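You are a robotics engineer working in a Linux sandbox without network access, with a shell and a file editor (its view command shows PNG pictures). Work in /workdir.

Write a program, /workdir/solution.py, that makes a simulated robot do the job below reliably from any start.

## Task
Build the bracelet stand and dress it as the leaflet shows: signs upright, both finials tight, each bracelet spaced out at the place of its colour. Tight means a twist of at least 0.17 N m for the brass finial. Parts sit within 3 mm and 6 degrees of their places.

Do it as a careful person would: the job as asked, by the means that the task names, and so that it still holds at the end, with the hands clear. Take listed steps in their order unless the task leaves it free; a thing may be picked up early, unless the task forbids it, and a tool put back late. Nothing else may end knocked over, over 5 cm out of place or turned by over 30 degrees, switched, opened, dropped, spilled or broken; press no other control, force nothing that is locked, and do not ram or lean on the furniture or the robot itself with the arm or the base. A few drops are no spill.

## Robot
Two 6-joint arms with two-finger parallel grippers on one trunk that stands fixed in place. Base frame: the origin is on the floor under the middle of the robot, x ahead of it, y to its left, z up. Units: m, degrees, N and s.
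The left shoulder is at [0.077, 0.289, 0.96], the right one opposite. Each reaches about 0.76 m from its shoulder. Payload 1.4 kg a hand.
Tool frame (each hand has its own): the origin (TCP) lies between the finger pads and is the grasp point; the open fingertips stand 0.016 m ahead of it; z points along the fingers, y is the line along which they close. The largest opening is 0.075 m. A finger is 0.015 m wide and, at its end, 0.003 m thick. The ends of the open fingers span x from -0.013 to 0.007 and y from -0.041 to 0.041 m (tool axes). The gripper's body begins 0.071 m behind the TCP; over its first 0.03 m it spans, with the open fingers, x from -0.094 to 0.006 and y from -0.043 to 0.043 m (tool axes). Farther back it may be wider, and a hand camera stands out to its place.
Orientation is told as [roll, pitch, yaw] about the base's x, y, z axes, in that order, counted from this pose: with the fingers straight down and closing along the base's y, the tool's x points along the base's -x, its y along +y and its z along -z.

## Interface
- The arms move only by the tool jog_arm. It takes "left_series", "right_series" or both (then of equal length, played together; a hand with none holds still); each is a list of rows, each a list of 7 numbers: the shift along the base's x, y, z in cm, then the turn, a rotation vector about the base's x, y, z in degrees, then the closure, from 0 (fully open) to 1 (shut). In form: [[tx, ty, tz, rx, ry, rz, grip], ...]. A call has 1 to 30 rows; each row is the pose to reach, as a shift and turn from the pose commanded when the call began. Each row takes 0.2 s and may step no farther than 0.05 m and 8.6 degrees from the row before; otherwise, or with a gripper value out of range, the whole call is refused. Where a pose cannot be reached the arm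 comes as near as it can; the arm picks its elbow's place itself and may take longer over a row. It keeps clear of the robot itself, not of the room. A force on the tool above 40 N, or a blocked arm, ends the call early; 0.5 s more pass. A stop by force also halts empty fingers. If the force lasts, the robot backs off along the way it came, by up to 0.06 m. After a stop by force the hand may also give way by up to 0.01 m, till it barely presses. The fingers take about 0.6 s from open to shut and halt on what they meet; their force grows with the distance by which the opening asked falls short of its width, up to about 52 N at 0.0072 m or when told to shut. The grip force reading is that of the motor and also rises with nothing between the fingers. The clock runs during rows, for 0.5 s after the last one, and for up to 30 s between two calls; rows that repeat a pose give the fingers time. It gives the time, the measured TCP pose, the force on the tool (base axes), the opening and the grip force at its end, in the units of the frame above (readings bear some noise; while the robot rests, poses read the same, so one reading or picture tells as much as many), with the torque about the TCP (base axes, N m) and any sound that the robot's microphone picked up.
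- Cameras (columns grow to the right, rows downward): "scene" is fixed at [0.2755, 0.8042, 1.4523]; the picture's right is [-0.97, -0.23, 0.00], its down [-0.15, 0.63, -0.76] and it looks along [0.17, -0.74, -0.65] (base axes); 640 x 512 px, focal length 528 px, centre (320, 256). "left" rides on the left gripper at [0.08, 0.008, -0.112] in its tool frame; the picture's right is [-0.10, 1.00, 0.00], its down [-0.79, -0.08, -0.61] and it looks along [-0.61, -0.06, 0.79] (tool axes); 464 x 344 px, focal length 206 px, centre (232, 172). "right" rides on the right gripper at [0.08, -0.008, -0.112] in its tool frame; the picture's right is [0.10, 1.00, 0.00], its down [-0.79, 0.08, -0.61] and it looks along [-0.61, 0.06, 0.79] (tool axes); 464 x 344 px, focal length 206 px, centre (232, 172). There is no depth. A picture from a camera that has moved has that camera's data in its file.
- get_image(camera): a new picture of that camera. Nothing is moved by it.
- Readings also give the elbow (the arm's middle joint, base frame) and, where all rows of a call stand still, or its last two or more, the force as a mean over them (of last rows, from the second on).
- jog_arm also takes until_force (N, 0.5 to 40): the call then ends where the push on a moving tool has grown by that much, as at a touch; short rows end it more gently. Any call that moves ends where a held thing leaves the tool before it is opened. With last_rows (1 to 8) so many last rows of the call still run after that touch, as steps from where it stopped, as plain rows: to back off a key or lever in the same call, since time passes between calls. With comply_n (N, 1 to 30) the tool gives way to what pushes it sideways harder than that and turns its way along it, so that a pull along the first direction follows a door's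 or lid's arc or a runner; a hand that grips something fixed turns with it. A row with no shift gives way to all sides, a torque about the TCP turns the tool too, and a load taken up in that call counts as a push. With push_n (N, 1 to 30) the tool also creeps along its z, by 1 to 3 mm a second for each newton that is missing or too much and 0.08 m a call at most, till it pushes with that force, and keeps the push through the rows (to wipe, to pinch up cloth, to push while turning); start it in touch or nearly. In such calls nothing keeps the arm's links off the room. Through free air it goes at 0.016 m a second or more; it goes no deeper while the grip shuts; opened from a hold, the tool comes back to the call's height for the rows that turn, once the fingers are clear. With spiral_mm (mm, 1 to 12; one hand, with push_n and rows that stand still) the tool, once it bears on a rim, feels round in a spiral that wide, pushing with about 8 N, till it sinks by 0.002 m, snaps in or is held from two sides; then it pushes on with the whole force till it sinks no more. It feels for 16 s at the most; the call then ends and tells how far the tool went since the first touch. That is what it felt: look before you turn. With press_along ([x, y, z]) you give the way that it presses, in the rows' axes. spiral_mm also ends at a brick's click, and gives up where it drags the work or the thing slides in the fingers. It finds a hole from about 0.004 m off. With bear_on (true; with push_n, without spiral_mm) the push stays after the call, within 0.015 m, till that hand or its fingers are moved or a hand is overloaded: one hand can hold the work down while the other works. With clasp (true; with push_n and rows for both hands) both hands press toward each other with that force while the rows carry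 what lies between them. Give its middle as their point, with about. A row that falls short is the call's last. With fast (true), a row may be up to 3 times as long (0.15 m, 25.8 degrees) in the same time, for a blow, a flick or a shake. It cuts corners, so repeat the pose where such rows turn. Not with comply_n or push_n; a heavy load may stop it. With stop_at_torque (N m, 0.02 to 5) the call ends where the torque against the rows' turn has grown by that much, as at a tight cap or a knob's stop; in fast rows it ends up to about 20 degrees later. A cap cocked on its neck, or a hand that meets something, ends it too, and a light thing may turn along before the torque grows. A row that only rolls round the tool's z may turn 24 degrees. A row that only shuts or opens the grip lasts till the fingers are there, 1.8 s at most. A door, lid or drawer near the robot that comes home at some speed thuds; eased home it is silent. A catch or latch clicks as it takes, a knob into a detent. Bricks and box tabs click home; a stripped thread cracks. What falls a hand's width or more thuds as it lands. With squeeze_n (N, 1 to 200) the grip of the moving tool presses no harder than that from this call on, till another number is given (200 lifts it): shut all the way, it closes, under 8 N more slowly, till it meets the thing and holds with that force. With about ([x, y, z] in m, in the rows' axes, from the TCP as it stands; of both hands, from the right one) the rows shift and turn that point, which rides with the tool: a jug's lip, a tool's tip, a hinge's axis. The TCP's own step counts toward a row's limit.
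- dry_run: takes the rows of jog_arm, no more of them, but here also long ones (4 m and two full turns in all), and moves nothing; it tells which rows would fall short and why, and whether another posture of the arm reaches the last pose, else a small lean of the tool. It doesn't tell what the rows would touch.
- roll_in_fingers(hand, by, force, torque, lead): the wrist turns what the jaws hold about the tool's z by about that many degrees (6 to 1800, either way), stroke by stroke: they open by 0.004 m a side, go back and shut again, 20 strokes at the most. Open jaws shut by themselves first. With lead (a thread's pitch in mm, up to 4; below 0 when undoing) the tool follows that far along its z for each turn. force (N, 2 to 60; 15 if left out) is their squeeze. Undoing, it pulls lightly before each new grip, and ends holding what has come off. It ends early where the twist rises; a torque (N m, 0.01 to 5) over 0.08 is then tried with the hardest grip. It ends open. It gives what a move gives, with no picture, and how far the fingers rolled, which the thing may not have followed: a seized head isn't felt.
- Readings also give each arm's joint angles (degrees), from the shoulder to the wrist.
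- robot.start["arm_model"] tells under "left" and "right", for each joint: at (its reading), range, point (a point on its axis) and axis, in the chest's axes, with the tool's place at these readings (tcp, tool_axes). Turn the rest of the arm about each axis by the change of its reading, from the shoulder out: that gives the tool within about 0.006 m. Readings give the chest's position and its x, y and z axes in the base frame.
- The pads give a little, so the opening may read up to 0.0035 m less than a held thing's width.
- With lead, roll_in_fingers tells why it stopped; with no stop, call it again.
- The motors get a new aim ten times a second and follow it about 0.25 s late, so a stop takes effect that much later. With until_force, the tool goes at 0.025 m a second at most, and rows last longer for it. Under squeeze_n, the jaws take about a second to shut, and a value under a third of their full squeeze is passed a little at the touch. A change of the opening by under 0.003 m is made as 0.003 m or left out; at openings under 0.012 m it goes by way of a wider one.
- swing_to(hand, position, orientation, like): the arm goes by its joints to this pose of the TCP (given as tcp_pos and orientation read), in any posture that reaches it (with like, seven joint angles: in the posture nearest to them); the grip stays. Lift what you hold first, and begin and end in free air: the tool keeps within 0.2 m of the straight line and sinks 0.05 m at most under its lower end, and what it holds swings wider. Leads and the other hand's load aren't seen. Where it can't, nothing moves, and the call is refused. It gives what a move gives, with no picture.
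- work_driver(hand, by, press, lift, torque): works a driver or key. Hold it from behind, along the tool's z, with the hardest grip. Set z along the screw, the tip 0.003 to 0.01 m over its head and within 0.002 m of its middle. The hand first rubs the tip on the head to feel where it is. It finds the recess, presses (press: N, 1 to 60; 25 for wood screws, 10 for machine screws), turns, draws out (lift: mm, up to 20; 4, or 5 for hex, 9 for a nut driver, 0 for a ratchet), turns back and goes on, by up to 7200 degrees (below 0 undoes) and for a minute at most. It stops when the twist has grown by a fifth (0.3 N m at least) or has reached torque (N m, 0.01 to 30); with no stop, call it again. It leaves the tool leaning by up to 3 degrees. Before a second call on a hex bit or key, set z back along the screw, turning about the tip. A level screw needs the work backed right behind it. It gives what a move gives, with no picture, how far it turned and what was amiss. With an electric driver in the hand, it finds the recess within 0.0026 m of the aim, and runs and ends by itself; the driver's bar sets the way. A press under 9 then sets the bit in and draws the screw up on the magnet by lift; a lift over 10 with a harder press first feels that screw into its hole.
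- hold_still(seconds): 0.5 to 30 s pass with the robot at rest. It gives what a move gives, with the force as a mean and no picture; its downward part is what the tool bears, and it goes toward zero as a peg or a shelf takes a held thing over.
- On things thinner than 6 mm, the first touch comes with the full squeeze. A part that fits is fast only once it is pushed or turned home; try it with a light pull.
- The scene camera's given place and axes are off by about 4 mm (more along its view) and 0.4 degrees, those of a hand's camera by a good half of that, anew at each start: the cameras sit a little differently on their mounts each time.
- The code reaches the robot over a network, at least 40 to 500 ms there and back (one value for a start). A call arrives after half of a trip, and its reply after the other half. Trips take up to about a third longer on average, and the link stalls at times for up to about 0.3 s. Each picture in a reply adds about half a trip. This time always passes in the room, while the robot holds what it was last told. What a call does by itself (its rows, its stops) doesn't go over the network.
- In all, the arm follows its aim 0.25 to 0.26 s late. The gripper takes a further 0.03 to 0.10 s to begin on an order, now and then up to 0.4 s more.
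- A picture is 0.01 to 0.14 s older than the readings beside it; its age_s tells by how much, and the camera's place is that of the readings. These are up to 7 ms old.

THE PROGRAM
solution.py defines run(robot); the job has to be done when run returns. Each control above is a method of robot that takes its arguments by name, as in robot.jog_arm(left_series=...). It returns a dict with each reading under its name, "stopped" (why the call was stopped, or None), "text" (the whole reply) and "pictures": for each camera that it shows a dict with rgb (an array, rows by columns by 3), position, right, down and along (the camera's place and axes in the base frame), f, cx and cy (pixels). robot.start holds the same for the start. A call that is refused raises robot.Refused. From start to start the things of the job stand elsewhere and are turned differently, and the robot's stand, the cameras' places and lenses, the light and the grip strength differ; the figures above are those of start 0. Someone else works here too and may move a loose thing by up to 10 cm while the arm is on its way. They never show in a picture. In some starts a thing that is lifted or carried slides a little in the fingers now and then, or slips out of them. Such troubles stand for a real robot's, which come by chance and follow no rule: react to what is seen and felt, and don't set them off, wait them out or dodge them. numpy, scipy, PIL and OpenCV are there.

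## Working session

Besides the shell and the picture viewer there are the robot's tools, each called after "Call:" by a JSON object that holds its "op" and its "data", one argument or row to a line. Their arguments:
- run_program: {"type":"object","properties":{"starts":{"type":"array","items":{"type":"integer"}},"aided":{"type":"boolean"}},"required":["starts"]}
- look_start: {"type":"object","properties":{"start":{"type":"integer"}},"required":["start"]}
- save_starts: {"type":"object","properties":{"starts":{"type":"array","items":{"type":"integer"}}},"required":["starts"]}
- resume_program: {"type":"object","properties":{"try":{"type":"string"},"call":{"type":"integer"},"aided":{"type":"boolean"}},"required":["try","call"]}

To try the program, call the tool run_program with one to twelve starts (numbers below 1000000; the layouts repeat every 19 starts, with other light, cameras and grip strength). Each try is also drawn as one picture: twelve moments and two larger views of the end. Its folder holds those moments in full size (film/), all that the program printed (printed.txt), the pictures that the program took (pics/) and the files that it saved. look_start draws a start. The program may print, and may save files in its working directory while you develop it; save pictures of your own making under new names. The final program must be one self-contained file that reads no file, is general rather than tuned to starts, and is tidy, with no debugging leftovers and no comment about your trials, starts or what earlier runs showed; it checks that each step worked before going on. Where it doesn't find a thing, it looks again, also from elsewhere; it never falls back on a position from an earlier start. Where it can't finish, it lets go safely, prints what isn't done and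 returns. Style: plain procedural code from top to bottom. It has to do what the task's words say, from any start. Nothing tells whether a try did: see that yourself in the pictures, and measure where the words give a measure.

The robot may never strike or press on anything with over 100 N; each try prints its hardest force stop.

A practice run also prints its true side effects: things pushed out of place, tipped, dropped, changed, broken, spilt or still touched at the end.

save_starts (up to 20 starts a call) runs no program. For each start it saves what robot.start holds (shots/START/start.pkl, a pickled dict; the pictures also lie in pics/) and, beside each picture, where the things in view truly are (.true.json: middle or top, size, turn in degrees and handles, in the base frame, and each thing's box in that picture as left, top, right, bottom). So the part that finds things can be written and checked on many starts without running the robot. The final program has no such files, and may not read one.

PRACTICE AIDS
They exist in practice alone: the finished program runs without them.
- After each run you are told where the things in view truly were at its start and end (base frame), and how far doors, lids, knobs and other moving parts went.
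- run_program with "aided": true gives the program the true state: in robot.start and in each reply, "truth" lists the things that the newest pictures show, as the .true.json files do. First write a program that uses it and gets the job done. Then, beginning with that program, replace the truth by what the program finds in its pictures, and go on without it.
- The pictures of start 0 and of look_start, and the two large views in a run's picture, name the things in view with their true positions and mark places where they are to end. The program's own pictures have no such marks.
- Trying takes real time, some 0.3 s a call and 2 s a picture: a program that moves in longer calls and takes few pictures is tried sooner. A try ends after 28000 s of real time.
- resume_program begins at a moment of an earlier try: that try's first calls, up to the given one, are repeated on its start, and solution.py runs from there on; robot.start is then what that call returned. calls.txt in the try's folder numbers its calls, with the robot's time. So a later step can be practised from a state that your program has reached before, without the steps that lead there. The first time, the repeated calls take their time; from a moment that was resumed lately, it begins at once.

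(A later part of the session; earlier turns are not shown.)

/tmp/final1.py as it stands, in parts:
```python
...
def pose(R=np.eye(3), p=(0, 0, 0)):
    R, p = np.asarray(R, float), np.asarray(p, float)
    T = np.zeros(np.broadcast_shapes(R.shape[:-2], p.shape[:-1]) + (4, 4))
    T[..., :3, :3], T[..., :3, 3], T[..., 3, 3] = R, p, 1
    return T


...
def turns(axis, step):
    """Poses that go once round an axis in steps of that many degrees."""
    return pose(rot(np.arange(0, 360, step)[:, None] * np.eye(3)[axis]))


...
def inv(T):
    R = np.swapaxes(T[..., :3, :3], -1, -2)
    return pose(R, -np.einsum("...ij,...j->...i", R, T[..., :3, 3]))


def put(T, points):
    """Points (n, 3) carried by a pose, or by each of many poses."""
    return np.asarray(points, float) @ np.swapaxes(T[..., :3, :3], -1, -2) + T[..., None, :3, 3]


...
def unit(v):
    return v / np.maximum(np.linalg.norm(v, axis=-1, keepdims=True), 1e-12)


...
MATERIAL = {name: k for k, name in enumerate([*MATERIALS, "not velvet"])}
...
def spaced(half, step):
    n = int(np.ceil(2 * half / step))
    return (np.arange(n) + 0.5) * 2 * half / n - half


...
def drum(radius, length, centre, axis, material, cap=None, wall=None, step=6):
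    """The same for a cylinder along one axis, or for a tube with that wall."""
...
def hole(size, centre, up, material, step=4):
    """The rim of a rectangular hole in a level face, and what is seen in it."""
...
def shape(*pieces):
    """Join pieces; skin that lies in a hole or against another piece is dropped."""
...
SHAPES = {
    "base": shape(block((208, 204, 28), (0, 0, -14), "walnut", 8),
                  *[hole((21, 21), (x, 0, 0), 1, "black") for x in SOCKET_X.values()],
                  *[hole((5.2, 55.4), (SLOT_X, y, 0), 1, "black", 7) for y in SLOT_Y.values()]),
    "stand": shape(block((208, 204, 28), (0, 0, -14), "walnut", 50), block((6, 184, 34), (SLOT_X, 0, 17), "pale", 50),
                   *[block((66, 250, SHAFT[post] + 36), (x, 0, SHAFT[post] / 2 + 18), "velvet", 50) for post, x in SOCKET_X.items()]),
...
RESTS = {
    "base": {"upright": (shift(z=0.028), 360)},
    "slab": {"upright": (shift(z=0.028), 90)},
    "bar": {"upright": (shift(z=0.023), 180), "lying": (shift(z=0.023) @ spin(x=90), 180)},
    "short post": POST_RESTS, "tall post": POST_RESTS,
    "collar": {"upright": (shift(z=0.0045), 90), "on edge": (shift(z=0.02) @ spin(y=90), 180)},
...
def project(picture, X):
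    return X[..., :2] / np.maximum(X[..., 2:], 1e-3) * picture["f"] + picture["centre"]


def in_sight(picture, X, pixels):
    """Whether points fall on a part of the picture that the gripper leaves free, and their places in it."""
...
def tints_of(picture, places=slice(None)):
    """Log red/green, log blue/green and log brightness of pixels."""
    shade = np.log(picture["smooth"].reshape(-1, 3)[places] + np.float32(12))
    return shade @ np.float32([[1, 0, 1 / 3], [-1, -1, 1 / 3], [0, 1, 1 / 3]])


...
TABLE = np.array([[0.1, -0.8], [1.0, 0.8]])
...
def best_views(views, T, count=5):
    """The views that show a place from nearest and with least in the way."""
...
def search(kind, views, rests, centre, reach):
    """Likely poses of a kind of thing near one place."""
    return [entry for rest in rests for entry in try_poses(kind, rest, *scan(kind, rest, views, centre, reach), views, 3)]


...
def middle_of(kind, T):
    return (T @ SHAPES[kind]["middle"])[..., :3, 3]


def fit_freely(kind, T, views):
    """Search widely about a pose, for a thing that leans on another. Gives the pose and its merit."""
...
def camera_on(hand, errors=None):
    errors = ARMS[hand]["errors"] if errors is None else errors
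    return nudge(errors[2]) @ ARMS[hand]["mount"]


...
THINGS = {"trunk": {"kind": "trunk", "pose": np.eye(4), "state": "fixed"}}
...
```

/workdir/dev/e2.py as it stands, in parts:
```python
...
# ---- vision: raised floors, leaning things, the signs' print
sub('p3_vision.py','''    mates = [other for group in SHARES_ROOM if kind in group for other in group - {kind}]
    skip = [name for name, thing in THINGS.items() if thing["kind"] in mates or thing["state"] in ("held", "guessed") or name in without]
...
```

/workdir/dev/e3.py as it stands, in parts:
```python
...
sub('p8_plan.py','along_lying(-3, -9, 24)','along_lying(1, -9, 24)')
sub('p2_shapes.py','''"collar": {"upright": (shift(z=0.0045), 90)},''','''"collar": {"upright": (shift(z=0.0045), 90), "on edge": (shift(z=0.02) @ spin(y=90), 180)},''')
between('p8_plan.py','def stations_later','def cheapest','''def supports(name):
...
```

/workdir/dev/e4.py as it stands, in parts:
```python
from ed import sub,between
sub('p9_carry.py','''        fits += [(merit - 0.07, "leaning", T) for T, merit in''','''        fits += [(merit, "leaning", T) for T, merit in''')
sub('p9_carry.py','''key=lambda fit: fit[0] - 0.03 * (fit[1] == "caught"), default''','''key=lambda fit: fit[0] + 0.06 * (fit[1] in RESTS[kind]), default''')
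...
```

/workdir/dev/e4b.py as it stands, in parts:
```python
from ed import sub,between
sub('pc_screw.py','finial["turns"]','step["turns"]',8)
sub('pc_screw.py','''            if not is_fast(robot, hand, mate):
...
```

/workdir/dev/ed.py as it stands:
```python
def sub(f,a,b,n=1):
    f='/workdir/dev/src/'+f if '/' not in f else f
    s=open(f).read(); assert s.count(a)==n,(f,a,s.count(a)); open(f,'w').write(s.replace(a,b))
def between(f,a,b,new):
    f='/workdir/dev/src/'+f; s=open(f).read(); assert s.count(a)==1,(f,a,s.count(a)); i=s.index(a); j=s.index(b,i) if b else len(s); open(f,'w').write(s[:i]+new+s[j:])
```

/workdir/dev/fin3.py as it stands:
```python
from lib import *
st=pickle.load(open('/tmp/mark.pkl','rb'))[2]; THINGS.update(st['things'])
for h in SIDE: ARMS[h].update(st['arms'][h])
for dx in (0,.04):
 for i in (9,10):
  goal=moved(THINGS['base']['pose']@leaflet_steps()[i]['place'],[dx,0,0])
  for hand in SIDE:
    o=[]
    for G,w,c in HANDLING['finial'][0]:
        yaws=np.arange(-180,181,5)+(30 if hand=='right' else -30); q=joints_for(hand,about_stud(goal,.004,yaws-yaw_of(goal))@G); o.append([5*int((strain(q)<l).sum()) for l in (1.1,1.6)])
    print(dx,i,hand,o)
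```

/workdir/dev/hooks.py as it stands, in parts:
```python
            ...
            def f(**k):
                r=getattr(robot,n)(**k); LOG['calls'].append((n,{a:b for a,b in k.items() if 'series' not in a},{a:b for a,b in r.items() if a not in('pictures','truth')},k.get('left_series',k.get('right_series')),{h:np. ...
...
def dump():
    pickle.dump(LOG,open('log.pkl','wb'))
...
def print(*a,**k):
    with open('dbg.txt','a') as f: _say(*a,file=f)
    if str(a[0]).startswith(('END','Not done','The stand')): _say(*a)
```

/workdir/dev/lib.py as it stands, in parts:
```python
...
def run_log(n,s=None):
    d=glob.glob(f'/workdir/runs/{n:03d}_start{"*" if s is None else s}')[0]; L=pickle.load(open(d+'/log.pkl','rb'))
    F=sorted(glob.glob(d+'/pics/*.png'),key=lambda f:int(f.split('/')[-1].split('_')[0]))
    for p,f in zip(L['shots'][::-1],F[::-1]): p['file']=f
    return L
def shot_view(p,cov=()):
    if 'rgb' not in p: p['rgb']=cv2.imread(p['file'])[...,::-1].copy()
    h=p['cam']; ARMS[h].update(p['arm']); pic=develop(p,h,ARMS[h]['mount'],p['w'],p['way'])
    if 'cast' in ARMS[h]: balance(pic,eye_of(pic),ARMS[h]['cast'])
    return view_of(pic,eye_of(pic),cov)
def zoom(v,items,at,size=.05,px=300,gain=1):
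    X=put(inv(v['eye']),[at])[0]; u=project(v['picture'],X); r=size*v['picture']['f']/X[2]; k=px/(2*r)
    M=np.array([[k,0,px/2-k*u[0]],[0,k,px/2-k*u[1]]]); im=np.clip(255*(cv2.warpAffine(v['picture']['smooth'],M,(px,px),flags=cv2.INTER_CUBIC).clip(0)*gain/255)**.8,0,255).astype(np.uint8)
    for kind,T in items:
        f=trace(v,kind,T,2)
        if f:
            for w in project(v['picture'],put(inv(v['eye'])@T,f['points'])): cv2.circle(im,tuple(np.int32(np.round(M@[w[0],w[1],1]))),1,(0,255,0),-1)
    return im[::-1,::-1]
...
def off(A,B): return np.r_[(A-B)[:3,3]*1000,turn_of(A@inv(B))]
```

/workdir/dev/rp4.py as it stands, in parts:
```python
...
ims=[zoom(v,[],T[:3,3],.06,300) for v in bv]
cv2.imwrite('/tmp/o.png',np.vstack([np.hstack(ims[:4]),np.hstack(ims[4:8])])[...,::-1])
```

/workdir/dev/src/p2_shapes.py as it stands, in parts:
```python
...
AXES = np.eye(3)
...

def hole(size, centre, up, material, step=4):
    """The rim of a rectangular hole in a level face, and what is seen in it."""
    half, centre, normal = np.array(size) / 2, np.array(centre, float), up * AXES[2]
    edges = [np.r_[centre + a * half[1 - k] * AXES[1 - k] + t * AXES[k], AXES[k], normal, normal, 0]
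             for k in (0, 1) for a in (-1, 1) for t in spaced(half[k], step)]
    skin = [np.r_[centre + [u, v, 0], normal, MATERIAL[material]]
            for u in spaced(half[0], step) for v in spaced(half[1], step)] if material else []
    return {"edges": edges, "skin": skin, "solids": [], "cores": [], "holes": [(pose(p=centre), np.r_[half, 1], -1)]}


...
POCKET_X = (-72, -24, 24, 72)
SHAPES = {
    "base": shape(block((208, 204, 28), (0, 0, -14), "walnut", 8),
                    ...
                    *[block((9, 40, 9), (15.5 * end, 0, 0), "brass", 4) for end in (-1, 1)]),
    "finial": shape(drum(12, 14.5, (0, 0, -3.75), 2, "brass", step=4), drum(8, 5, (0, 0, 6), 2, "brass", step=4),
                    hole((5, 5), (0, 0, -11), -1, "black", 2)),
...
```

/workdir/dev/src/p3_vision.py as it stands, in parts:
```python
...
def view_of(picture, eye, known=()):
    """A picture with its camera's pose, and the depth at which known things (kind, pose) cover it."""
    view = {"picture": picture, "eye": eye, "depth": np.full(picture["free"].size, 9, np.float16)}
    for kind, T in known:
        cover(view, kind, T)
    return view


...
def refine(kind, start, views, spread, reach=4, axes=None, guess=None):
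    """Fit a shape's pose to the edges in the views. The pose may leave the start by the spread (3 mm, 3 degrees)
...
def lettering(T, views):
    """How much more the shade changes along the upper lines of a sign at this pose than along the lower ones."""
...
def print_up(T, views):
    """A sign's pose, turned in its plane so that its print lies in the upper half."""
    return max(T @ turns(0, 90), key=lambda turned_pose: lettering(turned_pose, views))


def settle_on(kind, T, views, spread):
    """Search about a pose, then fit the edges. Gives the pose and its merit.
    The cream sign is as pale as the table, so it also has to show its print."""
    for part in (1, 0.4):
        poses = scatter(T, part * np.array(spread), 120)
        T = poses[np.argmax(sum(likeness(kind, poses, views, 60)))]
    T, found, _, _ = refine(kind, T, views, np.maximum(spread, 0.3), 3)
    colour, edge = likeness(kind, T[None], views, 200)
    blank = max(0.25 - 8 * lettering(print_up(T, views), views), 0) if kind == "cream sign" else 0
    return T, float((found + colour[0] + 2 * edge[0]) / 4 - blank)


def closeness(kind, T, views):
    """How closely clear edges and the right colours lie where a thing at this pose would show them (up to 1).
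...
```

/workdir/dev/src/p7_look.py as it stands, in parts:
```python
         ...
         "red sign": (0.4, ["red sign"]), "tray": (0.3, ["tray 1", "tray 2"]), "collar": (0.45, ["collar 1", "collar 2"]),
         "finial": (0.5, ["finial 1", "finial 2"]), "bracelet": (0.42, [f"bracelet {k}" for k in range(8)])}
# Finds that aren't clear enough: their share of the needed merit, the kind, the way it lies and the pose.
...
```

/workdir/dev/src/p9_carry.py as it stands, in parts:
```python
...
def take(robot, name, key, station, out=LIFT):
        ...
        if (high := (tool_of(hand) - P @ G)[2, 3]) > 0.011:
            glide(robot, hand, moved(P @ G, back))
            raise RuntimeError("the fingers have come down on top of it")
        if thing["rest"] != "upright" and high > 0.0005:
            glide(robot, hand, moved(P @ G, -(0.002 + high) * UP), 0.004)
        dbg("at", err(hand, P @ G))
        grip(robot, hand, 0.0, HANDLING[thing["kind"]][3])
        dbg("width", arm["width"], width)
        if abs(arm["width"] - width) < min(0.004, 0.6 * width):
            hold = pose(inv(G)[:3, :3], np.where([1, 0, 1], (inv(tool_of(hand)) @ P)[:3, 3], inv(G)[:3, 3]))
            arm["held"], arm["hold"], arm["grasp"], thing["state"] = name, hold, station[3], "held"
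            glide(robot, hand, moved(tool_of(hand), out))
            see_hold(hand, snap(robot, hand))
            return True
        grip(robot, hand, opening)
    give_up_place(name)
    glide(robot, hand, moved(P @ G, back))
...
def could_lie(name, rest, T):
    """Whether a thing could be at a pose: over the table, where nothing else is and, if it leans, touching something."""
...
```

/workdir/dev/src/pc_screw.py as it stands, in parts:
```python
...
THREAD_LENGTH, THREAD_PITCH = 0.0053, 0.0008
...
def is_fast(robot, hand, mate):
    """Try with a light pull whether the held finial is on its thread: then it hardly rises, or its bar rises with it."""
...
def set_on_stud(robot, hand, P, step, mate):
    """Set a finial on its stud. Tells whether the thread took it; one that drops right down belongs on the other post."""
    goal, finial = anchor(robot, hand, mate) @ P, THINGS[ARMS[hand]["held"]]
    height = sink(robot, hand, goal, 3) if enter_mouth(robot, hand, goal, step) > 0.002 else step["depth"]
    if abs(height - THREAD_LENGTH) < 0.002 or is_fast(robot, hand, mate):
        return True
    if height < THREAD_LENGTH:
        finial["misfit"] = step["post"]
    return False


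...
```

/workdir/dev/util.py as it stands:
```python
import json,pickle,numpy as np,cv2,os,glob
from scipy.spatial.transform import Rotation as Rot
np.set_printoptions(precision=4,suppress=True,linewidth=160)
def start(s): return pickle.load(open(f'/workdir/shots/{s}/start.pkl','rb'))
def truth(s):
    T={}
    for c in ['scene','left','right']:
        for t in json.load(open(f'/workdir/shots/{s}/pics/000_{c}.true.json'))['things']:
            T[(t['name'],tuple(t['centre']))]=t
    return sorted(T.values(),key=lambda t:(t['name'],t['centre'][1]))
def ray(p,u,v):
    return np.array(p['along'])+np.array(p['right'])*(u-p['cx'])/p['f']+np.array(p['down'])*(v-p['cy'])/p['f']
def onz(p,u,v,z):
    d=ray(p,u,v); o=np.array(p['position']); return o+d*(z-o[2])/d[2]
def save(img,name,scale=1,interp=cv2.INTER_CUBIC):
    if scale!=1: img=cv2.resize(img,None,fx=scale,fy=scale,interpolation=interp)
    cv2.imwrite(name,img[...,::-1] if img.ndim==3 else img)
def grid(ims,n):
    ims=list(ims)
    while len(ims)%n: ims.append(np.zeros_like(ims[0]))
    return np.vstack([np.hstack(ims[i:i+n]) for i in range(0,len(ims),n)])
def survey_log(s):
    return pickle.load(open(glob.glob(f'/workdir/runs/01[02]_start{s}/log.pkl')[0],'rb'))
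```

```bash
cd /workdir/dev; cat > fin1.py <<'EOF'
from lib import *
import re
CASES=[]
for n,s in [(57,0),(57,11),(58,24),(62,57),(62,73),(65,119),(66,122),(66,125),(69,142),(70,144),(70,146)]:
    try: L=run_log(n,s)
    except Exception as e: print(n,s,e); continue
    S=L['shots']
    for name in ('finial 1','finial 2'):
        st=[p.get('things',{}).get(name,{}).get('state') for p in S]
        k=0
        for i in range(1,len(S)):
            if st[i-1]=='guessed' and st[i] in('loose','placed'):
                j=i-1
                while st[j-1]=='guessed': j-=1
                t=S[i]['things'][name]
                if i-j<14 and k<2: CASES.append((n,s,name,j,i,t['rest'],t['pose'])); k+=1
ims=[]; OUT=[]
for n,s,name,j,i,rest,T in CASES:
    L=run_log(n,s); V=[]
    for p in L['shots'][j:i]:
        cov=[(t['kind'],t['pose']) for m,t in p['things'].items() if t['state'] not in('held','guessed') and m!=name]
        V.append(shot_view(p,cov))
    c=middle_of('finial',T); near=best_views(V,pose(p=c))
    OUT.append((n,s,name,rest,T,near,L['shots'][i-1]['things']))
    row=[np.ascontiguousarray(zoom(v,[],c,.022,130)) for v in near[:4]]
    row+=[np.zeros((130,130,3),np.uint8)]*(4-len(row))
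    cv2.putText(row[0],'%d %d:%d %s'%(len(OUT)-1,n,s,rest[:5]),(2,12),0,.4,(255,0,0)); ims+=row
pickle.dump(OUT,open('/tmp/fin.pkl','wb'))
save(grid(ims,8),'/tmp/o.png'); print(len(OUT))
EOF
rm -f /tmp/o.png; OMP_NUM_THREADS=1 OPENBLAS_NUM_THREADS=1 python fin1.py
```

```text
13
```

View /tmp/o.png

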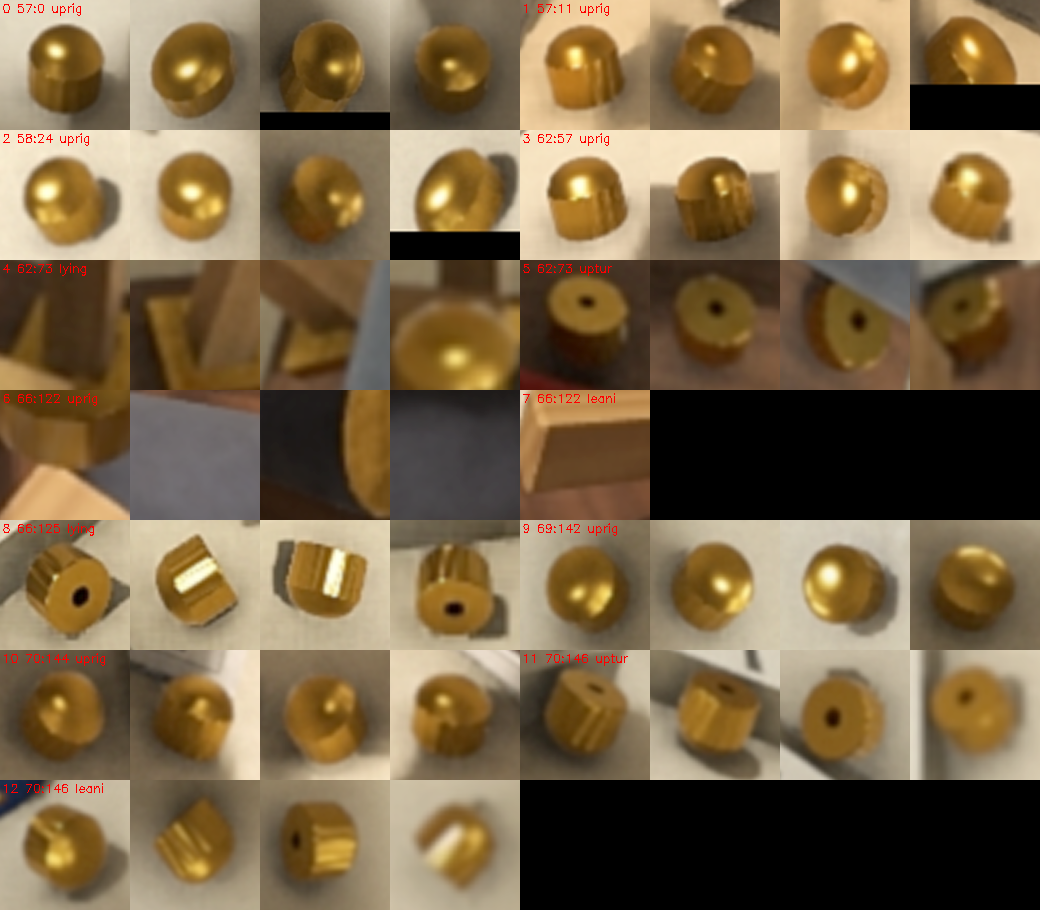

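```bash
cd /workdir/dev; cat > fin2.py <<'EOF'
from lib import *
OUT=pickle.load(open('/tmp/fin.pkl','rb'))
def dome(radius, height, centre, material, step=4):
    """The same for the upper half of a flattened ball."""
    size, edges, skin = np.array([radius, radius, height]), [], []
    ray = lambda a, b: np.array([np.cos(a) * np.cos(b), np.sin(a) * np.cos(b), np.sin(b)])
    for b in spaced(np.pi / 4, step / radius) + np.pi / 4:
        for a in spaced(np.pi, step / radius / np.cos(b)):
            point, da, db = centre + size * ray(a, b), step / radius / np.cos(b) / 2, step / radius / 2
            skin.append(np.r_[point, unit(ray(a, b) / size), MATERIAL[material]])
            for first, second in ((ray(a - da, b), ray(a + da, b)), (ray(a, b - db), ray(a, b + db))):
                edges.append(np.r_[point, unit(np.cross(first / size, second / size)), unit(first / size), unit(second / size), 1])
    frame = pose(p=centre + [0, 0, height / 3] * np.ones(3))
    return {"edges": edges, "skin": skin, "solids": [(frame, np.array([0.7 * radius, 0.7 * radius, height / 2]), 0)], "cores": [(frame, size * [0.5, 0.5, 0.35])]}
old=SHAPES['finial']
models={'old':old}
for h,r,k in eval(sys.argv[1]):
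    models['%g/%g/%g'%(h,r,k)]=shape(drum(12,h,(0,0,h/2-11),2,'brass',step=4),dome(r,k,(0,0,h-11),'brass'),hole((5,5),(0,0,-11),-1,'black',2))
for k in (0,1,2,3,9,10,5,11,8,12):
    n,s,name,rest,T,near,things=OUT[k]; THINGS.clear(); THINGS.update(things); TABLE[:]=[[.1,-.8],[1,.8]]
    c=middle_of('finial',T); o='%2d %-8s'%(k,rest)
    for m,S in models.items():
        SHAPES['finial']=S
        fits=search('finial',near,RESTS['finial'],c,0.02)
        best={r:max([f[0] for f in fits if f[1]==r],default=0) for r in RESTS['finial']}
        starts=[T]+[f[2] for f in sorted(fits,key=lambda f:-f[0])[:2]]
        fr=max([fit_freely('finial',x,near) for x in starts],key=lambda e:e[1])
        o+=' | %.2f %.2f %.2f f%.2f z%5.2f'%(*best.values(),fr[1],fr[0][2,2])
    print(o,flush=True)
EOF
OMP_NUM_THREADS=1 OPENBLAS_NUM_THREADS=1 python fin2.py "[(14,11.5,8),(13,11.5,9),(14.5,11,7.5)]"
```

```text
 0 upright  | 0.72 0.50 0.39 f0.72 z 0.99 | 0.84 0.48 0.42 f0.84 z 1.00 | 0.81 0.50 0.41 f0.83 z 1.00 | 0.83 0.48 0.43 f0.83 z 1.00
 1 upright  | 0.70 0.49 0.38 f0.71 z 1.00 | 0.82 0.52 0.40 f0.83 z 1.00 | 0.81 0.55 0.39 f0.81 z 1.00 | 0.82 0.51 0.42 f0.83 z 1.00
 2 upright  | 0.67 0.39 0.36 f0.68 z 1.00 | 0.77 0.47 0.36 f0.77 z 1.00 | 0.74 0.49 0.38 f0.75 z 0.99 | 0.77 0.52 0.36 f0.77 z 0.99
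 3 upright  | 0.69 0.46 0.41 f0.69 z 0.98 | 0.82 0.54 0.45 f0.83 z 1.00 | 0.81 0.50 0.45 f0.81 z 0.99 | 0.83 0.50 0.45 f0.83 z 1.00
 9 upright  | 0.68 0.45 0.37 f0.67 z 0.98 | 0.79 0.48 0.43 f0.79 z 1.00 | 0.77 0.55 0.42 f0.78 z 1.00 | 0.78 0.56 0.42 f0.78 z 1.00
10 upright  | 0.65 0.48 0.38 f0.66 z 1.00 | 0.76 0.47 0.40 f0.78 z 1.00 | 0.75 0.49 0.39 f0.77 z 1.00 | 0.76 0.52 0.39 f0.78 z 1.00
 5 upturned | 0.53 0.45 0.53 f0.61 z 0.73 | 0.58 0.52 0.63 f0.57 z-0.67 | 0.57 0.49 0.61 f0.57 z-0.67 | 0.57 0.49 0.62 f0.60 z-0.82
11 upturned | 0.51 0.53 0.62 f0.62 z-1.00 | 0.61 0.58 0.66 f0.69 z 0.99 | 0.57 0.61 0.65 f0.66 z-1.00 | 0.59 0.58 0.66 f0.72 z 0.96
 8 lying    | 0.53 0.54 0.49 f0.62 z 0.02 | 0.59 0.59 0.55 f0.67 z 0.02 | 0.58 0.54 0.55 f0.67 z 0.04 | 0.58 0.68 0.52 f0.69 z 0.04
12 leaning  | 0.53 0.50 0.44 f0.61 z 0.85 | 0.61 0.71 0.49 f0.70 z-0.01 | 0.62 0.69 0.51 f0.68 z 0.83 | 0.61 0.71 0.51 f0.70 z 0.01
```

```bash
cd /workdir/dev; python - <<'EOF'
s=open('fin2.py').read()
s=s[:s.index("for k in (0,1,2")]+'''
SHAPES['finial']=list(models.values())[-1]
def bore(T,views):
    marks,count=0.0,0.3
    ring=put(turns(2,45),[[0.007,0,-0.011]])[:,0]
    for view in views:
        facing=max(-unit((inv(T)@view["eye"])[:3,3]-[0,0,-0.011])[2]-0.2,0)
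        X=put(inv(view["eye"])@T,np.vstack([ring*[0.15,0.15,1],ring]))
        seen,place=in_sight(view["picture"],X,project(view["picture"],X))
        w=facing*(seen&(view["depth"][place]>X[:,2]-0.004)).all()
        shade=tints_of(view["picture"],place)[:,2]
        marks,count=marks+w*(np.clip(np.median(shade[8:])-shade[:8].mean(),0,.5)-.2),count+w
    return marks/count
for k in (0,1,2,3,9,10,5,11,8,12):
    n,s,name,rest,T,near,things=OUT[k]; THINGS.clear(); THINGS.update(things); TABLE[:]=[[.1,-.8],[1,.8]]
    c=middle_of('finial',T); o='%2d %-8s'%(k,rest)
    fits=search('finial',near,RESTS['finial'],c,0.02)
    starts=[T]+[f[2] for f in sorted(fits,key=lambda f:-f[0])[:2]]
    fits+=[(m,'free',X) for X,m in [fit_freely('finial',x,near) for x in starts]]
    for m,r,X in sorted(fits,key=lambda f:-f[0])[:6]: o+=' | %s %.2f z%5.2f b%5.2f'%(r[:4],m,X[2,2],bore(X,near))
    print(o,flush=True)
'''
open('fin3.py','w').write(s)
EOF
OMP_NUM_THREADS=1 OPENBLAS_NUM_THREADS=1 python fin3.py "[(14.5,11,7.5)]"
```

```text
 0 upright  | upri 0.83 z 1.00 b 0.00 | upri 0.83 z 1.00 b 0.00 | free 0.83 z 1.00 b 0.00 | free 0.82 z 1.00 b 0.00 | free 0.82 z 0.99 b 0.00 | lyin 0.49 z-0.00 b 0.00
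 1 upright  | free 0.83 z 1.00 b 0.00 | free 0.82 z 1.00 b 0.00 | upri 0.82 z 1.00 b 0.00 | free 0.82 z 0.99 b 0.00 | upri 0.82 z 1.00 b 0.00 | lyin 0.51 z 0.00 b-0.00
 2 upright  | upri 0.77 z 1.00 b 0.00 | free 0.77 z 0.99 b 0.00 | free 0.76 z 0.99 b 0.00 | free 0.58 z-0.47 b 0.03 | lyin 0.52 z-0.00 b-0.10 | uptu 0.36 z-1.00 b-0.01
 3 upright  | free 0.83 z 1.00 b 0.00 | upri 0.83 z 1.00 b 0.00 | free 0.83 z 1.00 b 0.00 | upri 0.82 z 1.00 b 0.00 | free 0.82 z 1.00 b 0.00 | upri 0.82 z 1.00 b 0.00
 9 upright  | upri 0.78 z 1.00 b 0.00 | free 0.78 z 1.00 b 0.00 | free 0.78 z 1.00 b 0.00 | free 0.77 z 1.00 b 0.00 | upri 0.77 z 1.00 b 0.00 | lyin 0.56 z-0.00 b-0.10
10 upright  | free 0.78 z 1.00 b 0.00 | free 0.78 z 1.00 b 0.00 | free 0.77 z 1.00 b 0.00 | upri 0.76 z 1.00 b 0.00 | upri 0.75 z 1.00 b 0.00 | upri 0.75 z 1.00 b 0.00
 5 upturned | uptu 0.62 z-1.00 b 0.25 | uptu 0.62 z-1.00 b 0.25 | uptu 0.62 z-1.00 b 0.25 | free 0.60 z-0.82 b 0.26 | upri 0.57 z 1.00 b 0.00 | free 0.53 z-0.63 b-0.14
11 upturned | free 0.72 z 0.96 b 0.00 | free 0.67 z-1.00 b 0.27 | uptu 0.66 z-1.00 b 0.27 | free 0.66 z-1.00 b 0.27 | upri 0.59 z 1.00 b 0.00 | lyin 0.58 z-0.00 b-0.14
 8 lying    | free 0.69 z 0.04 b 0.23 | lyin 0.68 z 0.00 b 0.24 | free 0.67 z 0.00 b 0.24 | free 0.64 z 0.83 b 0.00 | upri 0.58 z 1.00 b 0.00 | uptu 0.52 z-1.00 b-0.06
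12 leaning  | lyin 0.71 z-0.00 b 0.15 | free 0.70 z 0.01 b 0.12 | free 0.68 z 0.91 b 0.00 | free 0.66 z 0.81 b 0.00 | upri 0.61 z 1.00 b 0.00 | upri 0.61 z 1.00 b 0.00
```

```bash
cd /workdir/dev; cat src/p7_look.py; cat rp7.py
```

```text
# ---------------------------------------------------------------- looking round

# Tool poses of the left hand (mirrored for the right) from which the whole table is seen: x, y, z, heading, tilt, lean.
SURVEY = np.array([(0.25, 0.52, 1.0, 0, 2, 0), (0.25, 0.28, 1.0, 0, 2, 0), (0.25, 0.05, 1.0, 0, 4, 0), (0.42, 0.07, 1.03, 0, 22, 0),
                   (0.42, 0.32, 1.03, 0, 15, 0), (0.42, 0.55, 1.03, 0, 20, 0), (0.56, 0.42, 1.04, -15, 38, 0),
                   (0.52, 0.2, 1.03, -75, 25, -20), (0.4, 0.2, 1.03, -90, 25, -10), (0.3, 0.15, 1.03, -50, 20, 0),
                   (0.36, 0.0, 1.03, 20, 25, 20), (0.3, 0.12, 1.06, 0, 35, 0), (0.45, 0.3, 1.03, 70, 10, 20)])
# For each kind that is searched for: the merit that a find needs, and the names of its things.
STOCK = {"leaflet": (0.1, ["leaflet"]), "bar": (0.4, ["bar 1", "bar 2"]), "tall post": (0.35, ["tall post"]),
         "red sign": (0.4, ["red sign"]), "tray": (0.3, ["tray 1", "tray 2"]), "collar": (0.45, ["collar 1", "collar 2"]),
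         "finial": (0.5, ["finial 1", "finial 2"]), "bracelet": (0.42, [f"bracelet {k}" for k in range(8)])}
# Finds that aren't clear enough: their share of the needed merit, the kind, the way it lies and the pose.
LEADS = []
REST_POSE = (0.17, 0.52, 1.05, 55, 10, 0)
OUTLOOKS = np.array([downward(heading, tilt, lean) for heading in range(-135, 136, 15)
                     for tilt in range(-15, 61, 15) for lean in (-25, 0, 25)])


def posture(hand, x, y, z, heading, tilt, lean):
    s = SIDE[hand]
    return inverse(hand, moved(downward(s * heading, tilt, s * lean), [x, s * y, z]))


def make_way(robot, hand):
    """Send the other arm to its resting place."""
    rest = posture(OTHER[hand], *REST_POSE)
    if np.abs(ARMS[OTHER[hand]]["q"] - rest).max() > 5:
        travel(robot, OTHER[hand], rest)


def approach(robot, hand, opening, T):
    """Bring the empty hand to a pose with its fingers at an opening, which is set where nothing is in their way."""
    make_way(robot, hand)
    rooms = [arm_room(hand, ARMS[hand]["q"], width) for width in np.linspace(ARMS[hand]["width"], opening, 8)]
    if min(rooms) < min(0.012, rooms[0] - 0.002):
        make_way(robot, OTHER[hand])
    grip(robot, hand, opening)
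    travel(robot, hand, joints_for(hand, T))


def covers(*without):
    return [(thing["kind"], thing["pose"]) for name, thing in THINGS.items()
            if name not in without and thing["state"] not in ("held", "guessed")]


def look_at(robot, hand, point, distance, earlier=(), without=(), across=(0, 0, 0)):
    """A view of a point from about that far, across a given axis and from another side than the earlier views;
    None if there is no such place."""
    camera = camera_on(hand)
    sight = put(camera, [[0, -0.35 * distance, 0.94 * distance]])
    tools = moved(OUTLOOKS, point - put(OUTLOOKS, sight)[:, 0])
    q, eyes = joints_for(hand, tools), (tools @ camera)[:, :3, 3]
    sides = unit(eyes - point)
    cost = strain(q) + np.abs(q - ARMS[hand]["q"]).max(1) / 120 + 2 * (sides[:, 2] - 0.85) ** 2 + 12 * (sides @ across) ** 4
    for view in earlier:
        cost = cost + 3 * np.exp(-((sides - unit(view["eye"][:3, 3] - point)) ** 2).sum(1) / 0.25)
    unseen = [name for name, thing in THINGS.items() if name in without or thing["state"] == "guessed"]
    for k in np.argsort(cost)[:min(120, np.isfinite(cost).sum())]:
        ray = np.linspace(eyes[k], point + 0.05 * sides[k], 20)
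        if load_room(hand, q[k]) > 0.025 and room_round(ray, 0.0, unseen) > 0.008:
            make_way(robot, hand)
            travel(robot, hand, q[k])
            picture = snap(robot, hand)
            return view_of(picture, eye_of(picture), covers(*without))
    return None


def circle(robot, hand, point, distance, count, without=()):
    """Views of a point from several sides."""
    views = []
    for _ in range(count):
        views += filter(None, [look_at(robot, hand, point, distance, views, without)])
    return views


def nearer_hand(point):
    return "left" if point[1] > 0 else "right"


def survey(robot, hand, aside):
    """Picture the table from high up with one hand, that far aside from the usual poses, and learn its arm's errors.
    Gives the pictures and the base's pose."""
    make_way(robot, hand)
    grip(robot, hand, FULL_OPEN)
    pictures, postures = [], np.array([posture(hand, *place) for place in SURVEY + aside])
    postures = postures[np.isfinite(strain(postures))]
    for q in postures[::5]:
        travel(robot, hand, q)
        pictures.append(snap(robot, hand))
    fit_mount(hand, pictures)
    grip(robot, hand, 0.0)
    for q in postures[::-1]:
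        travel(robot, hand, q)
        pictures.append(snap(robot, hand))
    base = rough_errors(hand, pictures)
    if base is not None:
        pictures += [view["picture"] for view in circle(robot, hand, base[:3, 3], 0.41, 4)]
        base = first_calibration(hand, pictures)
    if base is None:
        raise RuntimeError(f"the {hand} camera didn't show the base clearly")
    return pictures, base


def enter(name, kind, T, views, rest="upright", state="loose"):
    THINGS[name] = {"kind": kind, "pose": T, "rest": rest, "state": state, "tried": [], "missed": []}
    for view in views:
        cover(view, kind, T)


def missing(kind):
    return [name for name in STOCK[kind][1] if name not in THINGS]


def pockets():
    """The poses in which bracelets stand in the trays."""
    return [THINGS[name]["pose"] @ shift(x=x / 1000, z=0.03) for name in STOCK["tray"][1] if name in THINGS for x in POCKET_X]


def could_be_new(kind, T):
    """Whether a missing thing could be at a pose. Bracelets are laid out apart, and touch a tray only in its pockets."""
    if kind == "bracelet":
        crowded = any(gap(T, thing["pose"])[0] < 0.04 for thing in THINGS.values() if thing["kind"] == kind)
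        in_tray = thing_room(kind, T, ["table", *set(THINGS) - set(STOCK["tray"][1])]) < -0.005
        if crowded or in_tray and all(gap(T, P)[0] > 0.012 for P in pockets()):
            return False
    return is_vacant(kind, T)


def accept(kind, found, views, extra=0.0):
    """Enter the clearest of these finds as things that were missing, and keep the doubtful ones as leads.
    Tells whether any was entered."""
    before, needed = missing(kind), STOCK[kind][0]
    for merit, rest, T in sorted(found, key=lambda entry: -entry[0]):
        if missing(kind) and merit > needed / 2 and could_be_new(kind, T):
            if merit >= needed + extra:
                enter(missing(kind)[0], kind, T, views, rest)
            else:
                LEADS.append((merit / needed, kind, rest, T))
    return missing(kind) != before


def polish(kind, first, views):
    """Search once more about a find, with more views and mostly along its length. Gives the better of the two finds."""
    size, (_, rest, T) = 1000 * np.ptp(SHAPES[kind]["edges"][:, :2], axis=0), first
    spread, near = np.r_[3 + size ** 2 / 2500, 0, 0, 0, min(500 / size.max(), 15)], best_views(views, T, 16)
    for part in (1, 1, 0.4, 0.15):
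        poses = scatter(T, part * spread, 250, pose(rot([0, 0, yaw_of(T)]), T[:3, 3]))
        T = poses[np.argmax(sum(likeness(kind, poses, near, 60)))]
    T, merit = settle_on(kind, T, best_views(views, T), [1.5, 1.5, 0.5, 0, 0, 1])
    return max(first, (merit, rest, T), key=lambda entry: entry[0] + sum(likeness(kind, entry[2][None], near))[0] / 2)


def gather(kind, views):
    if missing(kind):
        found = sorted(find(kind, views, ["upright"]), key=lambda entry: -entry[0])
        accept(kind, [polish(kind, entry, views) for entry in found[:2 * len(missing(kind)) + 1]], views)


def gather_bracelets(views):
    """Bracelets lie or stand on the table, or stand in the pockets of the trays."""
    if missing("bracelet"):
        accept("bracelet", find("bracelet", views, ["upright", "lying"], 12), views, 0.1)
    gather("tray", views)
    while missing("bracelet") and (poses := pockets()):
        found = try_poses("bracelet", "upright", np.array(poses), np.zeros(len(poses)), views, len(poses))
        if not accept("bracelet", found, views, -0.1):
            break


def gather_signs(views):
    """The red sign is the easiest to see; the others stand in the rack's other slots."""
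    gather("red sign", views)
    if "red sign" in THINGS and "rack" not in THINGS:
        red = THINGS["red sign"]["pose"]
        red = THINGS["red sign"]["pose"] = red @ spin(z=180 * (red[0, 0] < 0))
        slots = [red @ shift(x=0.04 * k) for k in range(-2, 3)]
        fits = {kind: [settle_on(kind, T, best_views(views, T), [1.5, 1.5, 0.5, 0, 0, 1]) for T in slots]
                for kind in ("cream sign", "black sign")}
        orders = [(i, j) for i in range(5) for j in range(5) if len({i, j, 2}) == 3 and np.ptp([i, j, 2]) == 2]
        i, j = max(orders, key=lambda order: fits["cream sign"][order[0]][1] + fits["black sign"][order[1]][1])
        enter("cream sign", "cream sign", slots[i], views)
        enter("black sign", "black sign", fits["black sign"][j][0], views)
        enter("rack", "rack", slots[(i + j + 2) // 3] @ shift(z=-0.022), views, state="fixed")


def gather_posts(views):
    """The tall post is the easier to see; the short one stands next to it in the holder."""
    gather("tall post", views)
    if "tall post" in THINGS and "holder" not in THINGS:
        tall = THINGS["tall post"]["pose"]
        poses = np.array([tall @ spin(z=yaw) @ shift(y=0.06) for yaw in range(0, 360, 3)])
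        T = poses[np.argmax(sum(likeness("short post", poses, best_views(views, tall @ shift(z=0.06), 12))))]
        THINGS["tall post"]["pose"] = T @ shift(y=-0.06)
        enter("short post", "short post", T, views)
        enter("holder", "holder", T @ shift(y=-0.03, z=0.009), views, state="fixed")


def gather_tall(views):
    gather("leaflet", views)
    gather_posts(views)
    gather("bar", views)
    if "leaflet" in THINGS and "holder" in THINGS:
        THINGS["unknown"]["kind"] = "low clutter"


def gather_all(views):
    gather_tall(views)
    gather_signs(views)
    gather_bracelets(views)
    gather("collar", views)
    gather("finial", views)
    for kind, rest in (("bracelet", "lying"), ("finial", "upright"), ("collar", "upright"), ("bracelet", "upright")):
        if missing(kind):
            spots = odd_spots(views)[:60 // len(yaws_for(kind, rest)) + 6]
            accept(kind, [entry for spot in spots for entry in search(kind, views, [rest], spot, 0.045)], views, 0.05)
    gather("tray", views)


def follow_up(robot, views, kinds, visited, leniency):
    """Look from near by at the best leads, and then at the places where something unknown lies."""
    leads = [(middle_of(kind, T), kind, rest) for _, kind, rest, T in sorted(LEADS, key=lambda entry: -entry[0]) if could_be_new(kind, T)]
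    for places in (leads, [(spot, None, None) for spot in odd_spots(views)]):
        limit = len(visited) + 3
        for spot, kind, rest in places:
            fresh = all(np.linalg.norm(spot - other) > 0.03 for other in visited)
            if fresh and len(visited) < limit and any(map(missing, [kind] if kind else kinds)):
                visited.append(spot)
                near = circle(robot, nearer_hand(spot), spot, 0.24, 3) or circle(robot, nearer_hand(spot), spot, 0.4, 3)
                views += near
                dbg("follow", kind, rest, spot, len(near))
                if kind and near:
                    accept(kind, search(kind, views, [rest], spot, 0.03), views, -leniency)


def take_stock(robot, views, gatherer, kinds):
    """Gather things of these kinds from the views, and take more views as long as any is missing."""
    visited = []
    for leniency in (0, 0, 0, 0.06, 0.12):
        LEADS.clear()
        gatherer(views)
        if not any(map(missing, kinds)):
            return
        follow_up(robot, views, kinds, [] if leniency else visited, leniency)
    gatherer(views)
    if unseen := [name for kind in kinds for name in missing(kind)]:
        raise RuntimeError("not found: " + ", ".join(unseen))


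def start_afresh(pictures, base):
    """Forget all but the table and the base. Gives the pictures' views."""
    for name in list(THINGS)[1:]:
        del THINGS[name]
    THINGS["unknown"] = {"kind": "high clutter", "pose": shift(z=TABLE_Z), "state": "guessed"}
    views = [view_of(picture, eye_of(picture), covers()) for picture in pictures]
    if views:
        find_table(views)
        enter("base", "base", base, views)
    return views


def name_bracelets(views):
    """Give each bracelet the name of its colour."""
    rings = [THINGS.pop(name) for name in STOCK["bracelet"][1]]
    shares = [hues_of(ring["pose"], views) for ring in rings]
    for k, colour in zip(*linear_sum_assignment([list(share.values()) for share in shares], maximize=True)):
        THINGS[list(shares[k])[colour] + " bracelet"] = rings[k]


def agreed(base):
    if base is None:
        raise RuntimeError("the pictures don't agree on where the base is")
    return base


def look_round(robot, aside):
    """Learn the arms' errors and where everything is: first from high up, then from nearer."""
    start_afresh([], None)
    (left, seen_left), (right, seen_right) = survey(robot, "left", aside), survey(robot, "right", aside)
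    base = blend(seen_left, seen_right, [0.5])[0]
    for hand, seen in zip(SIDE, (seen_left, seen_right)):
        ARMS[hand]["errors"][1, :2] += 1000 * (base - seen)[:2, 3]
    base = agreed(calibrate(left + right, base, (("base", 7), ("base", 4))))
    views = start_afresh(left + right, base)
    take_stock(robot, views, gather_tall, ["leaflet", "bar", "tall post"])
    for hand in ("right", "left"):
        spots = [[TABLE[0, 0] + x, SIDE[hand] * y, TABLE_Z] for x, y in ((0.1, 0.2), (0.1, 0.33), (0.1, 0.46), (0.36, 0.45), (0.42, 0.27))]
        views += circle(robot, hand, base[:3, 3], 0.23, 6, ["base"]) + [look_at(robot, hand, np.array(spot), 0.27) for spot in spots]
    pictures = [view["picture"] for view in views if view]
    views = start_afresh(pictures, agreed(calibrate(pictures, base)))
    take_stock(robot, views, gather_all, STOCK)
    del THINGS["unknown"]
    name_bracelets(views)
    for thing in THINGS.values():
        if thing["kind"] in HANDLING:
            set_down(thing)


def get_bearings(robot):
    """Look round, and again from other places if that doesn't show everything."""
    for aside in np.array([[0, 0, 0, 0, 0, 0], [-0.015, -0.03, 0, -8, 2, 5], [-0.01, 0.03, 0.01, 8, 0, -5]]):
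        try:
            return look_round(robot, aside)
        except mishaps(robot) as trouble:
            print(trouble)
        for hand in SIDE:
            make_way(robot, hand)
    raise LookupError("the things on the table can't be made out")
exec(open('/workdir/dev/lib.py').read())
_accept=accept
def accept(kind,found,views,extra=0.):
    before=set(THINGS); r=_accept(kind,found,views,extra)
    ms=[[m for m,_,T in found if T is THINGS[n]['pose']][0] for n in sorted(set(THINGS)-before)]
    rest=[m for m,_,T in found if could_be_new(kind,T)]
    if ms: O.append('%s %.2f/%.2f'%(kind[:4],min(ms),max(rest,default=0)))
    return r
for a in sys.argv[1:]:
    n,s=map(int,a.split(':')); L=run_log(n,s); cnt=62
    st=L['marks'][0][2] if L['marks'] else {'things':L['shots'][62]['things'],'arms':{h:[q for q in L['shots'][62:] if q['cam']==h][0]['arm'] for h in SIDE}}
    if L['marks']: cnt=min(cnt,len([p for p in L['shots'] if p['call']<L['marks'][0][1]]))
    for h in SIDE: ARMS[h].update(st['arms'][h])
    P=[]
    for p in L['shots'][:cnt]:
        p=dict(p,rgb=cv2.imread(p['file'])[...,::-1].copy()); h=p['cam']; P.append(develop(p,h,ARMS[h]['mount'],p['w'],p['way'])); balance(P[-1],eye_of(P[-1]),ARMS[h]['cast'])
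    O=[]; t0=time.process_time(); V=start_afresh(P,st['things']['base']['pose']); gather_all(V); o=[]
    for n,t in THINGS.items():
        if n in('trunk','base','unknown'): continue
        e=min(np.linalg.norm((t['pose']-w['pose'])[:2,3])*1000 for w in st['things'].values() if w['kind']==t['kind'])
        if e>(25 if n=='leaflet' else 3): o.append('%s %.0fmm'%(n,e))
    print(a,'%.0fs'%(time.process_time()-t0),' '.join(O),'|',o,[n for k in STOCK for n in missing(k)],flush=True)
```

```bash
cd /workdir/dev; cp -r src /tmp/src_bak19; python - <<'EOF'
from ed import *
sub('p2_shapes.py','''def hole(size, centre, up''','''def dome(radius, height, centre, material, step=4):
    """The same for the upper half of a flattened ball."""
    size, edges, skin = np.array([radius, radius, height]), [], []
    ray = lambda a, b: np.array([np.cos(a) * np.cos(b), np.sin(a) * np.cos(b), np.sin(b)])
    for b in spaced(np.pi / 4, step / radius) + np.pi / 4:
        for a in spaced(np.pi, step / radius / np.cos(b)):
            skin.append(np.r_[centre + size * ray(a, b), unit(ray(a, b) / size), MATERIAL[material]])
            for da, db in np.diag([1 / np.cos(b), 1]) * step / radius / 2:
                normals = unit(np.array([ray(a - da, b - db), ray(a + da, b + db)]) / size)
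                edges.append(np.r_[skin[-1][:3], unit(np.cross(*normals)), normals.ravel(), 1])
    return {**drum(0.7 * radius, 0.7 * height, centre + 0.35 * height * AXES[2], 2, material), "edges": edges, "skin": skin}


def hole(size, centre, up''')
sub('p2_shapes.py','drum(8, 5, (0, 0, 6), 2, "brass", step=4)','dome(11, 7.5, (0, 0, 3.5), "brass")')
sub('p3_vision.py','''def settle_on(kind, T, views, spread):
    """Search about a pose, then fit the edges. Gives the pose and its merit.
    The cream sign is as pale as the table, so it also has to show its print."""''','''def bore(T, views):
    """How clearly the views that face the underside of a finial at this pose show its dark bore; below 0 if they don't."""
    ring, marks, count = put(turns(2, 45), [[0.007, 0, -0.011]])[:, 0], 0.0, 0.3
    for view in views:
        X = put(inv(view["eye"]) @ T, np.vstack([ring * [0.15, 0.15, 1], ring]))
        seen, place = in_sight(view["picture"], X, project(view["picture"], X))
        weight = max(-unit((inv(T) @ view["eye"])[:3, 3])[2] - 0.25, 0) * (seen & (view["depth"][place] > X[:, 2] - 0.004)).all()
        inner, outer = tints_of(view["picture"], place)[:, 2].reshape(2, -1)
        marks, count = marks + weight * np.clip(np.median(outer) - inner.mean() - 0.2, -0.2, 0.3), count + weight
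    return marks / count


def settle_on(kind, T, views, spread):
    """Search about a pose, then fit the edges. Gives the pose and its merit.
    The cream sign is as pale as the table, so it also has to show its print; a finial's bore tells which way up it is."""''')
sub('p3_vision.py','''    blank = max(0.25 - 8 * lettering(print_up(T, views), views), 0) if kind == "cream sign" else 0
    return T, float((found + colour[0] + 2 * edge[0]) / 4 - blank)''','''    doubt = max(0.25 - 8 * lettering(print_up(T, views), views), 0) if kind == "cream sign" else 0
    doubt = 0.06 - bore(T, views) / 2 if kind == "finial" else doubt
    return T, float((found + colour[0] + 2 * edge[0]) / 4 - doubt)''')
sub('p9_carry.py','''abs(arm["width"] - width) < min(0.004, 0.6 * width):''','''abs(arm["width"] - width) < (0.0015 if thing["kind"] == "finial" else min(0.004, 0.6 * width)):''')
sub('pc_screw.py','''    if abs(height - THREAD_LENGTH) < 0.002 or is_fast(robot, hand, mate):''','''    if abs(height - THREAD_LENGTH) < 0.002 and not step["attempt"] or is_fast(robot, hand, mate):''')
EOF
cat > fin4.py <<'EOF'
from lib import *
OUT=pickle.load(open('/tmp/fin.pkl','rb'))
for k in range(13):
    n,s,name,rest,T,near,things=OUT[k]; THINGS.clear(); THINGS.update(things); TABLE[:]=[[.1,-.8],[1,.8]]
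    c=middle_of('finial',T); o='%2d %-8s'%(k,rest)
    fits=search('finial',near,RESTS['finial'],c,0.02)
    starts=[T]+[f[2] for f in sorted(fits,key=lambda f:-f[0])[:2]]
    fits+=[(m,'leaning',X) for X,m in [fit_freely('finial',x,near) for x in starts]]
    for m,r,X in sorted(fits,key=lambda f:-f[0])[:5]: o+=' | %s %.2f z%5.2f %d'%(r[:4],m,X[2,2],could_lie(name,r,X))
    print(o,flush=True)
EOF
export OMP_NUM_THREADS=1 OPENBLAS_NUM_THREADS=1; python fin4.py & 
cat > fin5.py <<'EOF'
exec(open('/workdir/dev/lib.py').read())
exec(open('/tmp/src_bak19/p2_shapes.py').read().replace('SHAPES = {','OLD = {'))
NEW=SHAPES['finial']
for a in sys.argv[1:]:
    n,s=map(int,a.split(':')); L=run_log(n,s); o=[]
    for i,p in enumerate(L['shots']):
        if p.get('held') in('finial 1','finial 2'):
            v=shot_view(p); h=p['cam']; v=view_of(v['picture'],camera_on(h)); r=[]
            for S in (OLD['finial'],NEW):
                SHAPES['finial']=S; T=refine('finial',p['hold'],[v],[1,.3,2.5,.4,1.5,1],4)[0]
                r.append('%.2f %s'%(closeness('finial',p['hold'],[v]),np.round(off(T,p['hold'])[[0,2,4]],1)))
            o.append(' / '.join(r))
    print(a,*o[::3],sep='\n   ')
EOF
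python fin5.py 70:144 70:147 70:148 69:141 > /tmp/f5.txt; wait; cat /tmp/f5.txt
```

```text
 0 upright  | upri 0.77 z 1.00 1 | upri 0.77 z 1.00 1 | lean 0.77 z 1.00 1 | lean 0.76 z 1.00 1 | lean 0.76 z 0.99 1
 1 upright  | upri 0.77 z 1.00 1 | lean 0.76 z 1.00 1 | lean 0.76 z 1.00 1 | lean 0.76 z 1.00 1 | upri 0.76 z 1.00 1
 2 upright  | upri 0.71 z 1.00 1 | lean 0.71 z 0.99 1 | lean 0.70 z 0.99 1 | lean 0.54 z-0.47 1 | lyin 0.41 z-0.00 1
 3 upright  | lean 0.77 z 1.00 1 | upri 0.77 z 1.00 1 | upri 0.76 z 1.00 1 | lean 0.76 z 1.00 1 | upri 0.76 z 1.00 1
 4 lying    | lean 0.57 z 0.83 0 | lean 0.52 z 0.22 0 | lean 0.48 z-0.69 0 | upri 0.47 z 1.00 0 | uptu 0.39 z-1.00 0
 5 upturned | uptu 0.69 z-1.00 1 | uptu 0.69 z-1.00 1 | uptu 0.69 z-1.00 1 | lean 0.67 z-0.82 1 | upri 0.51 z 1.00 1
 6 upright  | lean 0.57 z 0.85 0 | lean 0.53 z 0.90 0 | lean 0.46 z 0.46 0 | upri 0.43 z 1.00 1 | lyin 0.42 z-0.00 1
 7 leaning  | lean 0.61 z 0.10 0 | lean 0.60 z 0.92 0 | lean 0.55 z 0.56 1 | upri 0.51 z 1.00 1 | lyin 0.49 z 0.00 1
 8 lying    | lean 0.74 z 0.04 1 | lyin 0.73 z 0.00 1 | lean 0.73 z 0.00 1 | lean 0.59 z 0.83 1 | upri 0.52 z 1.00 1
 9 upright  | upri 0.72 z 1.00 1 | lean 0.72 z 1.00 1 | lean 0.72 z 1.00 1 | lean 0.71 z 1.00 1 | upri 0.71 z 1.00 1
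10 upright  | lean 0.72 z 1.00 1 | lean 0.72 z 1.00 1 | lean 0.71 z 1.00 1 | upri 0.70 z 1.00 1 | upri 0.70 z 1.00 1
11 upturned | lean 0.74 z-1.00 1 | uptu 0.74 z-1.00 1 | lean 0.73 z-1.00 1 | lean 0.66 z 0.96 1 | upri 0.53 z 1.00 1
12 leaning  | lyin 0.72 z-0.00 1 | lean 0.70 z 0.01 1 | lean 0.62 z 0.91 1 | lean 0.60 z 0.81 1 | upri 0.56 z 1.00 1
70:144
   0.39 [-0.3 -0.5  0. ] / 0.48 [-0.2 -0.2  0. ]
   0.37 [ 0.2  0.7 -0.4] / 0.29 [ 0.1  1.4 -0. ]
70:147
   0.49 [-0.2 -0.3 -0. ] / 0.56 [-0.2  0.   0.1]
   0.51 [ 0.1  0.3 -0.1] / 0.52 [ 0.1  0.4 -0. ]
   0.31 [-0.3 -1.1 -0. ] / 0.32 [-0.2 -0.8  0.1]
70:148
   0.38 [-0.3 -0.5  0.1] / 0.46 [-0.3 -0.2  0.1]
   0.50 [ 0.1 -0.2 -0.1] / 0.62 [ 0.1  0.  -0.1]
69:141
   0.39 [ 0.1  0.3 -0.1] / 0.47 [ 0.1  0.5 -0.1]
   0.40 [-0.   0.6  0. ] / 0.40 [-0.1  0.6  0.1]
```

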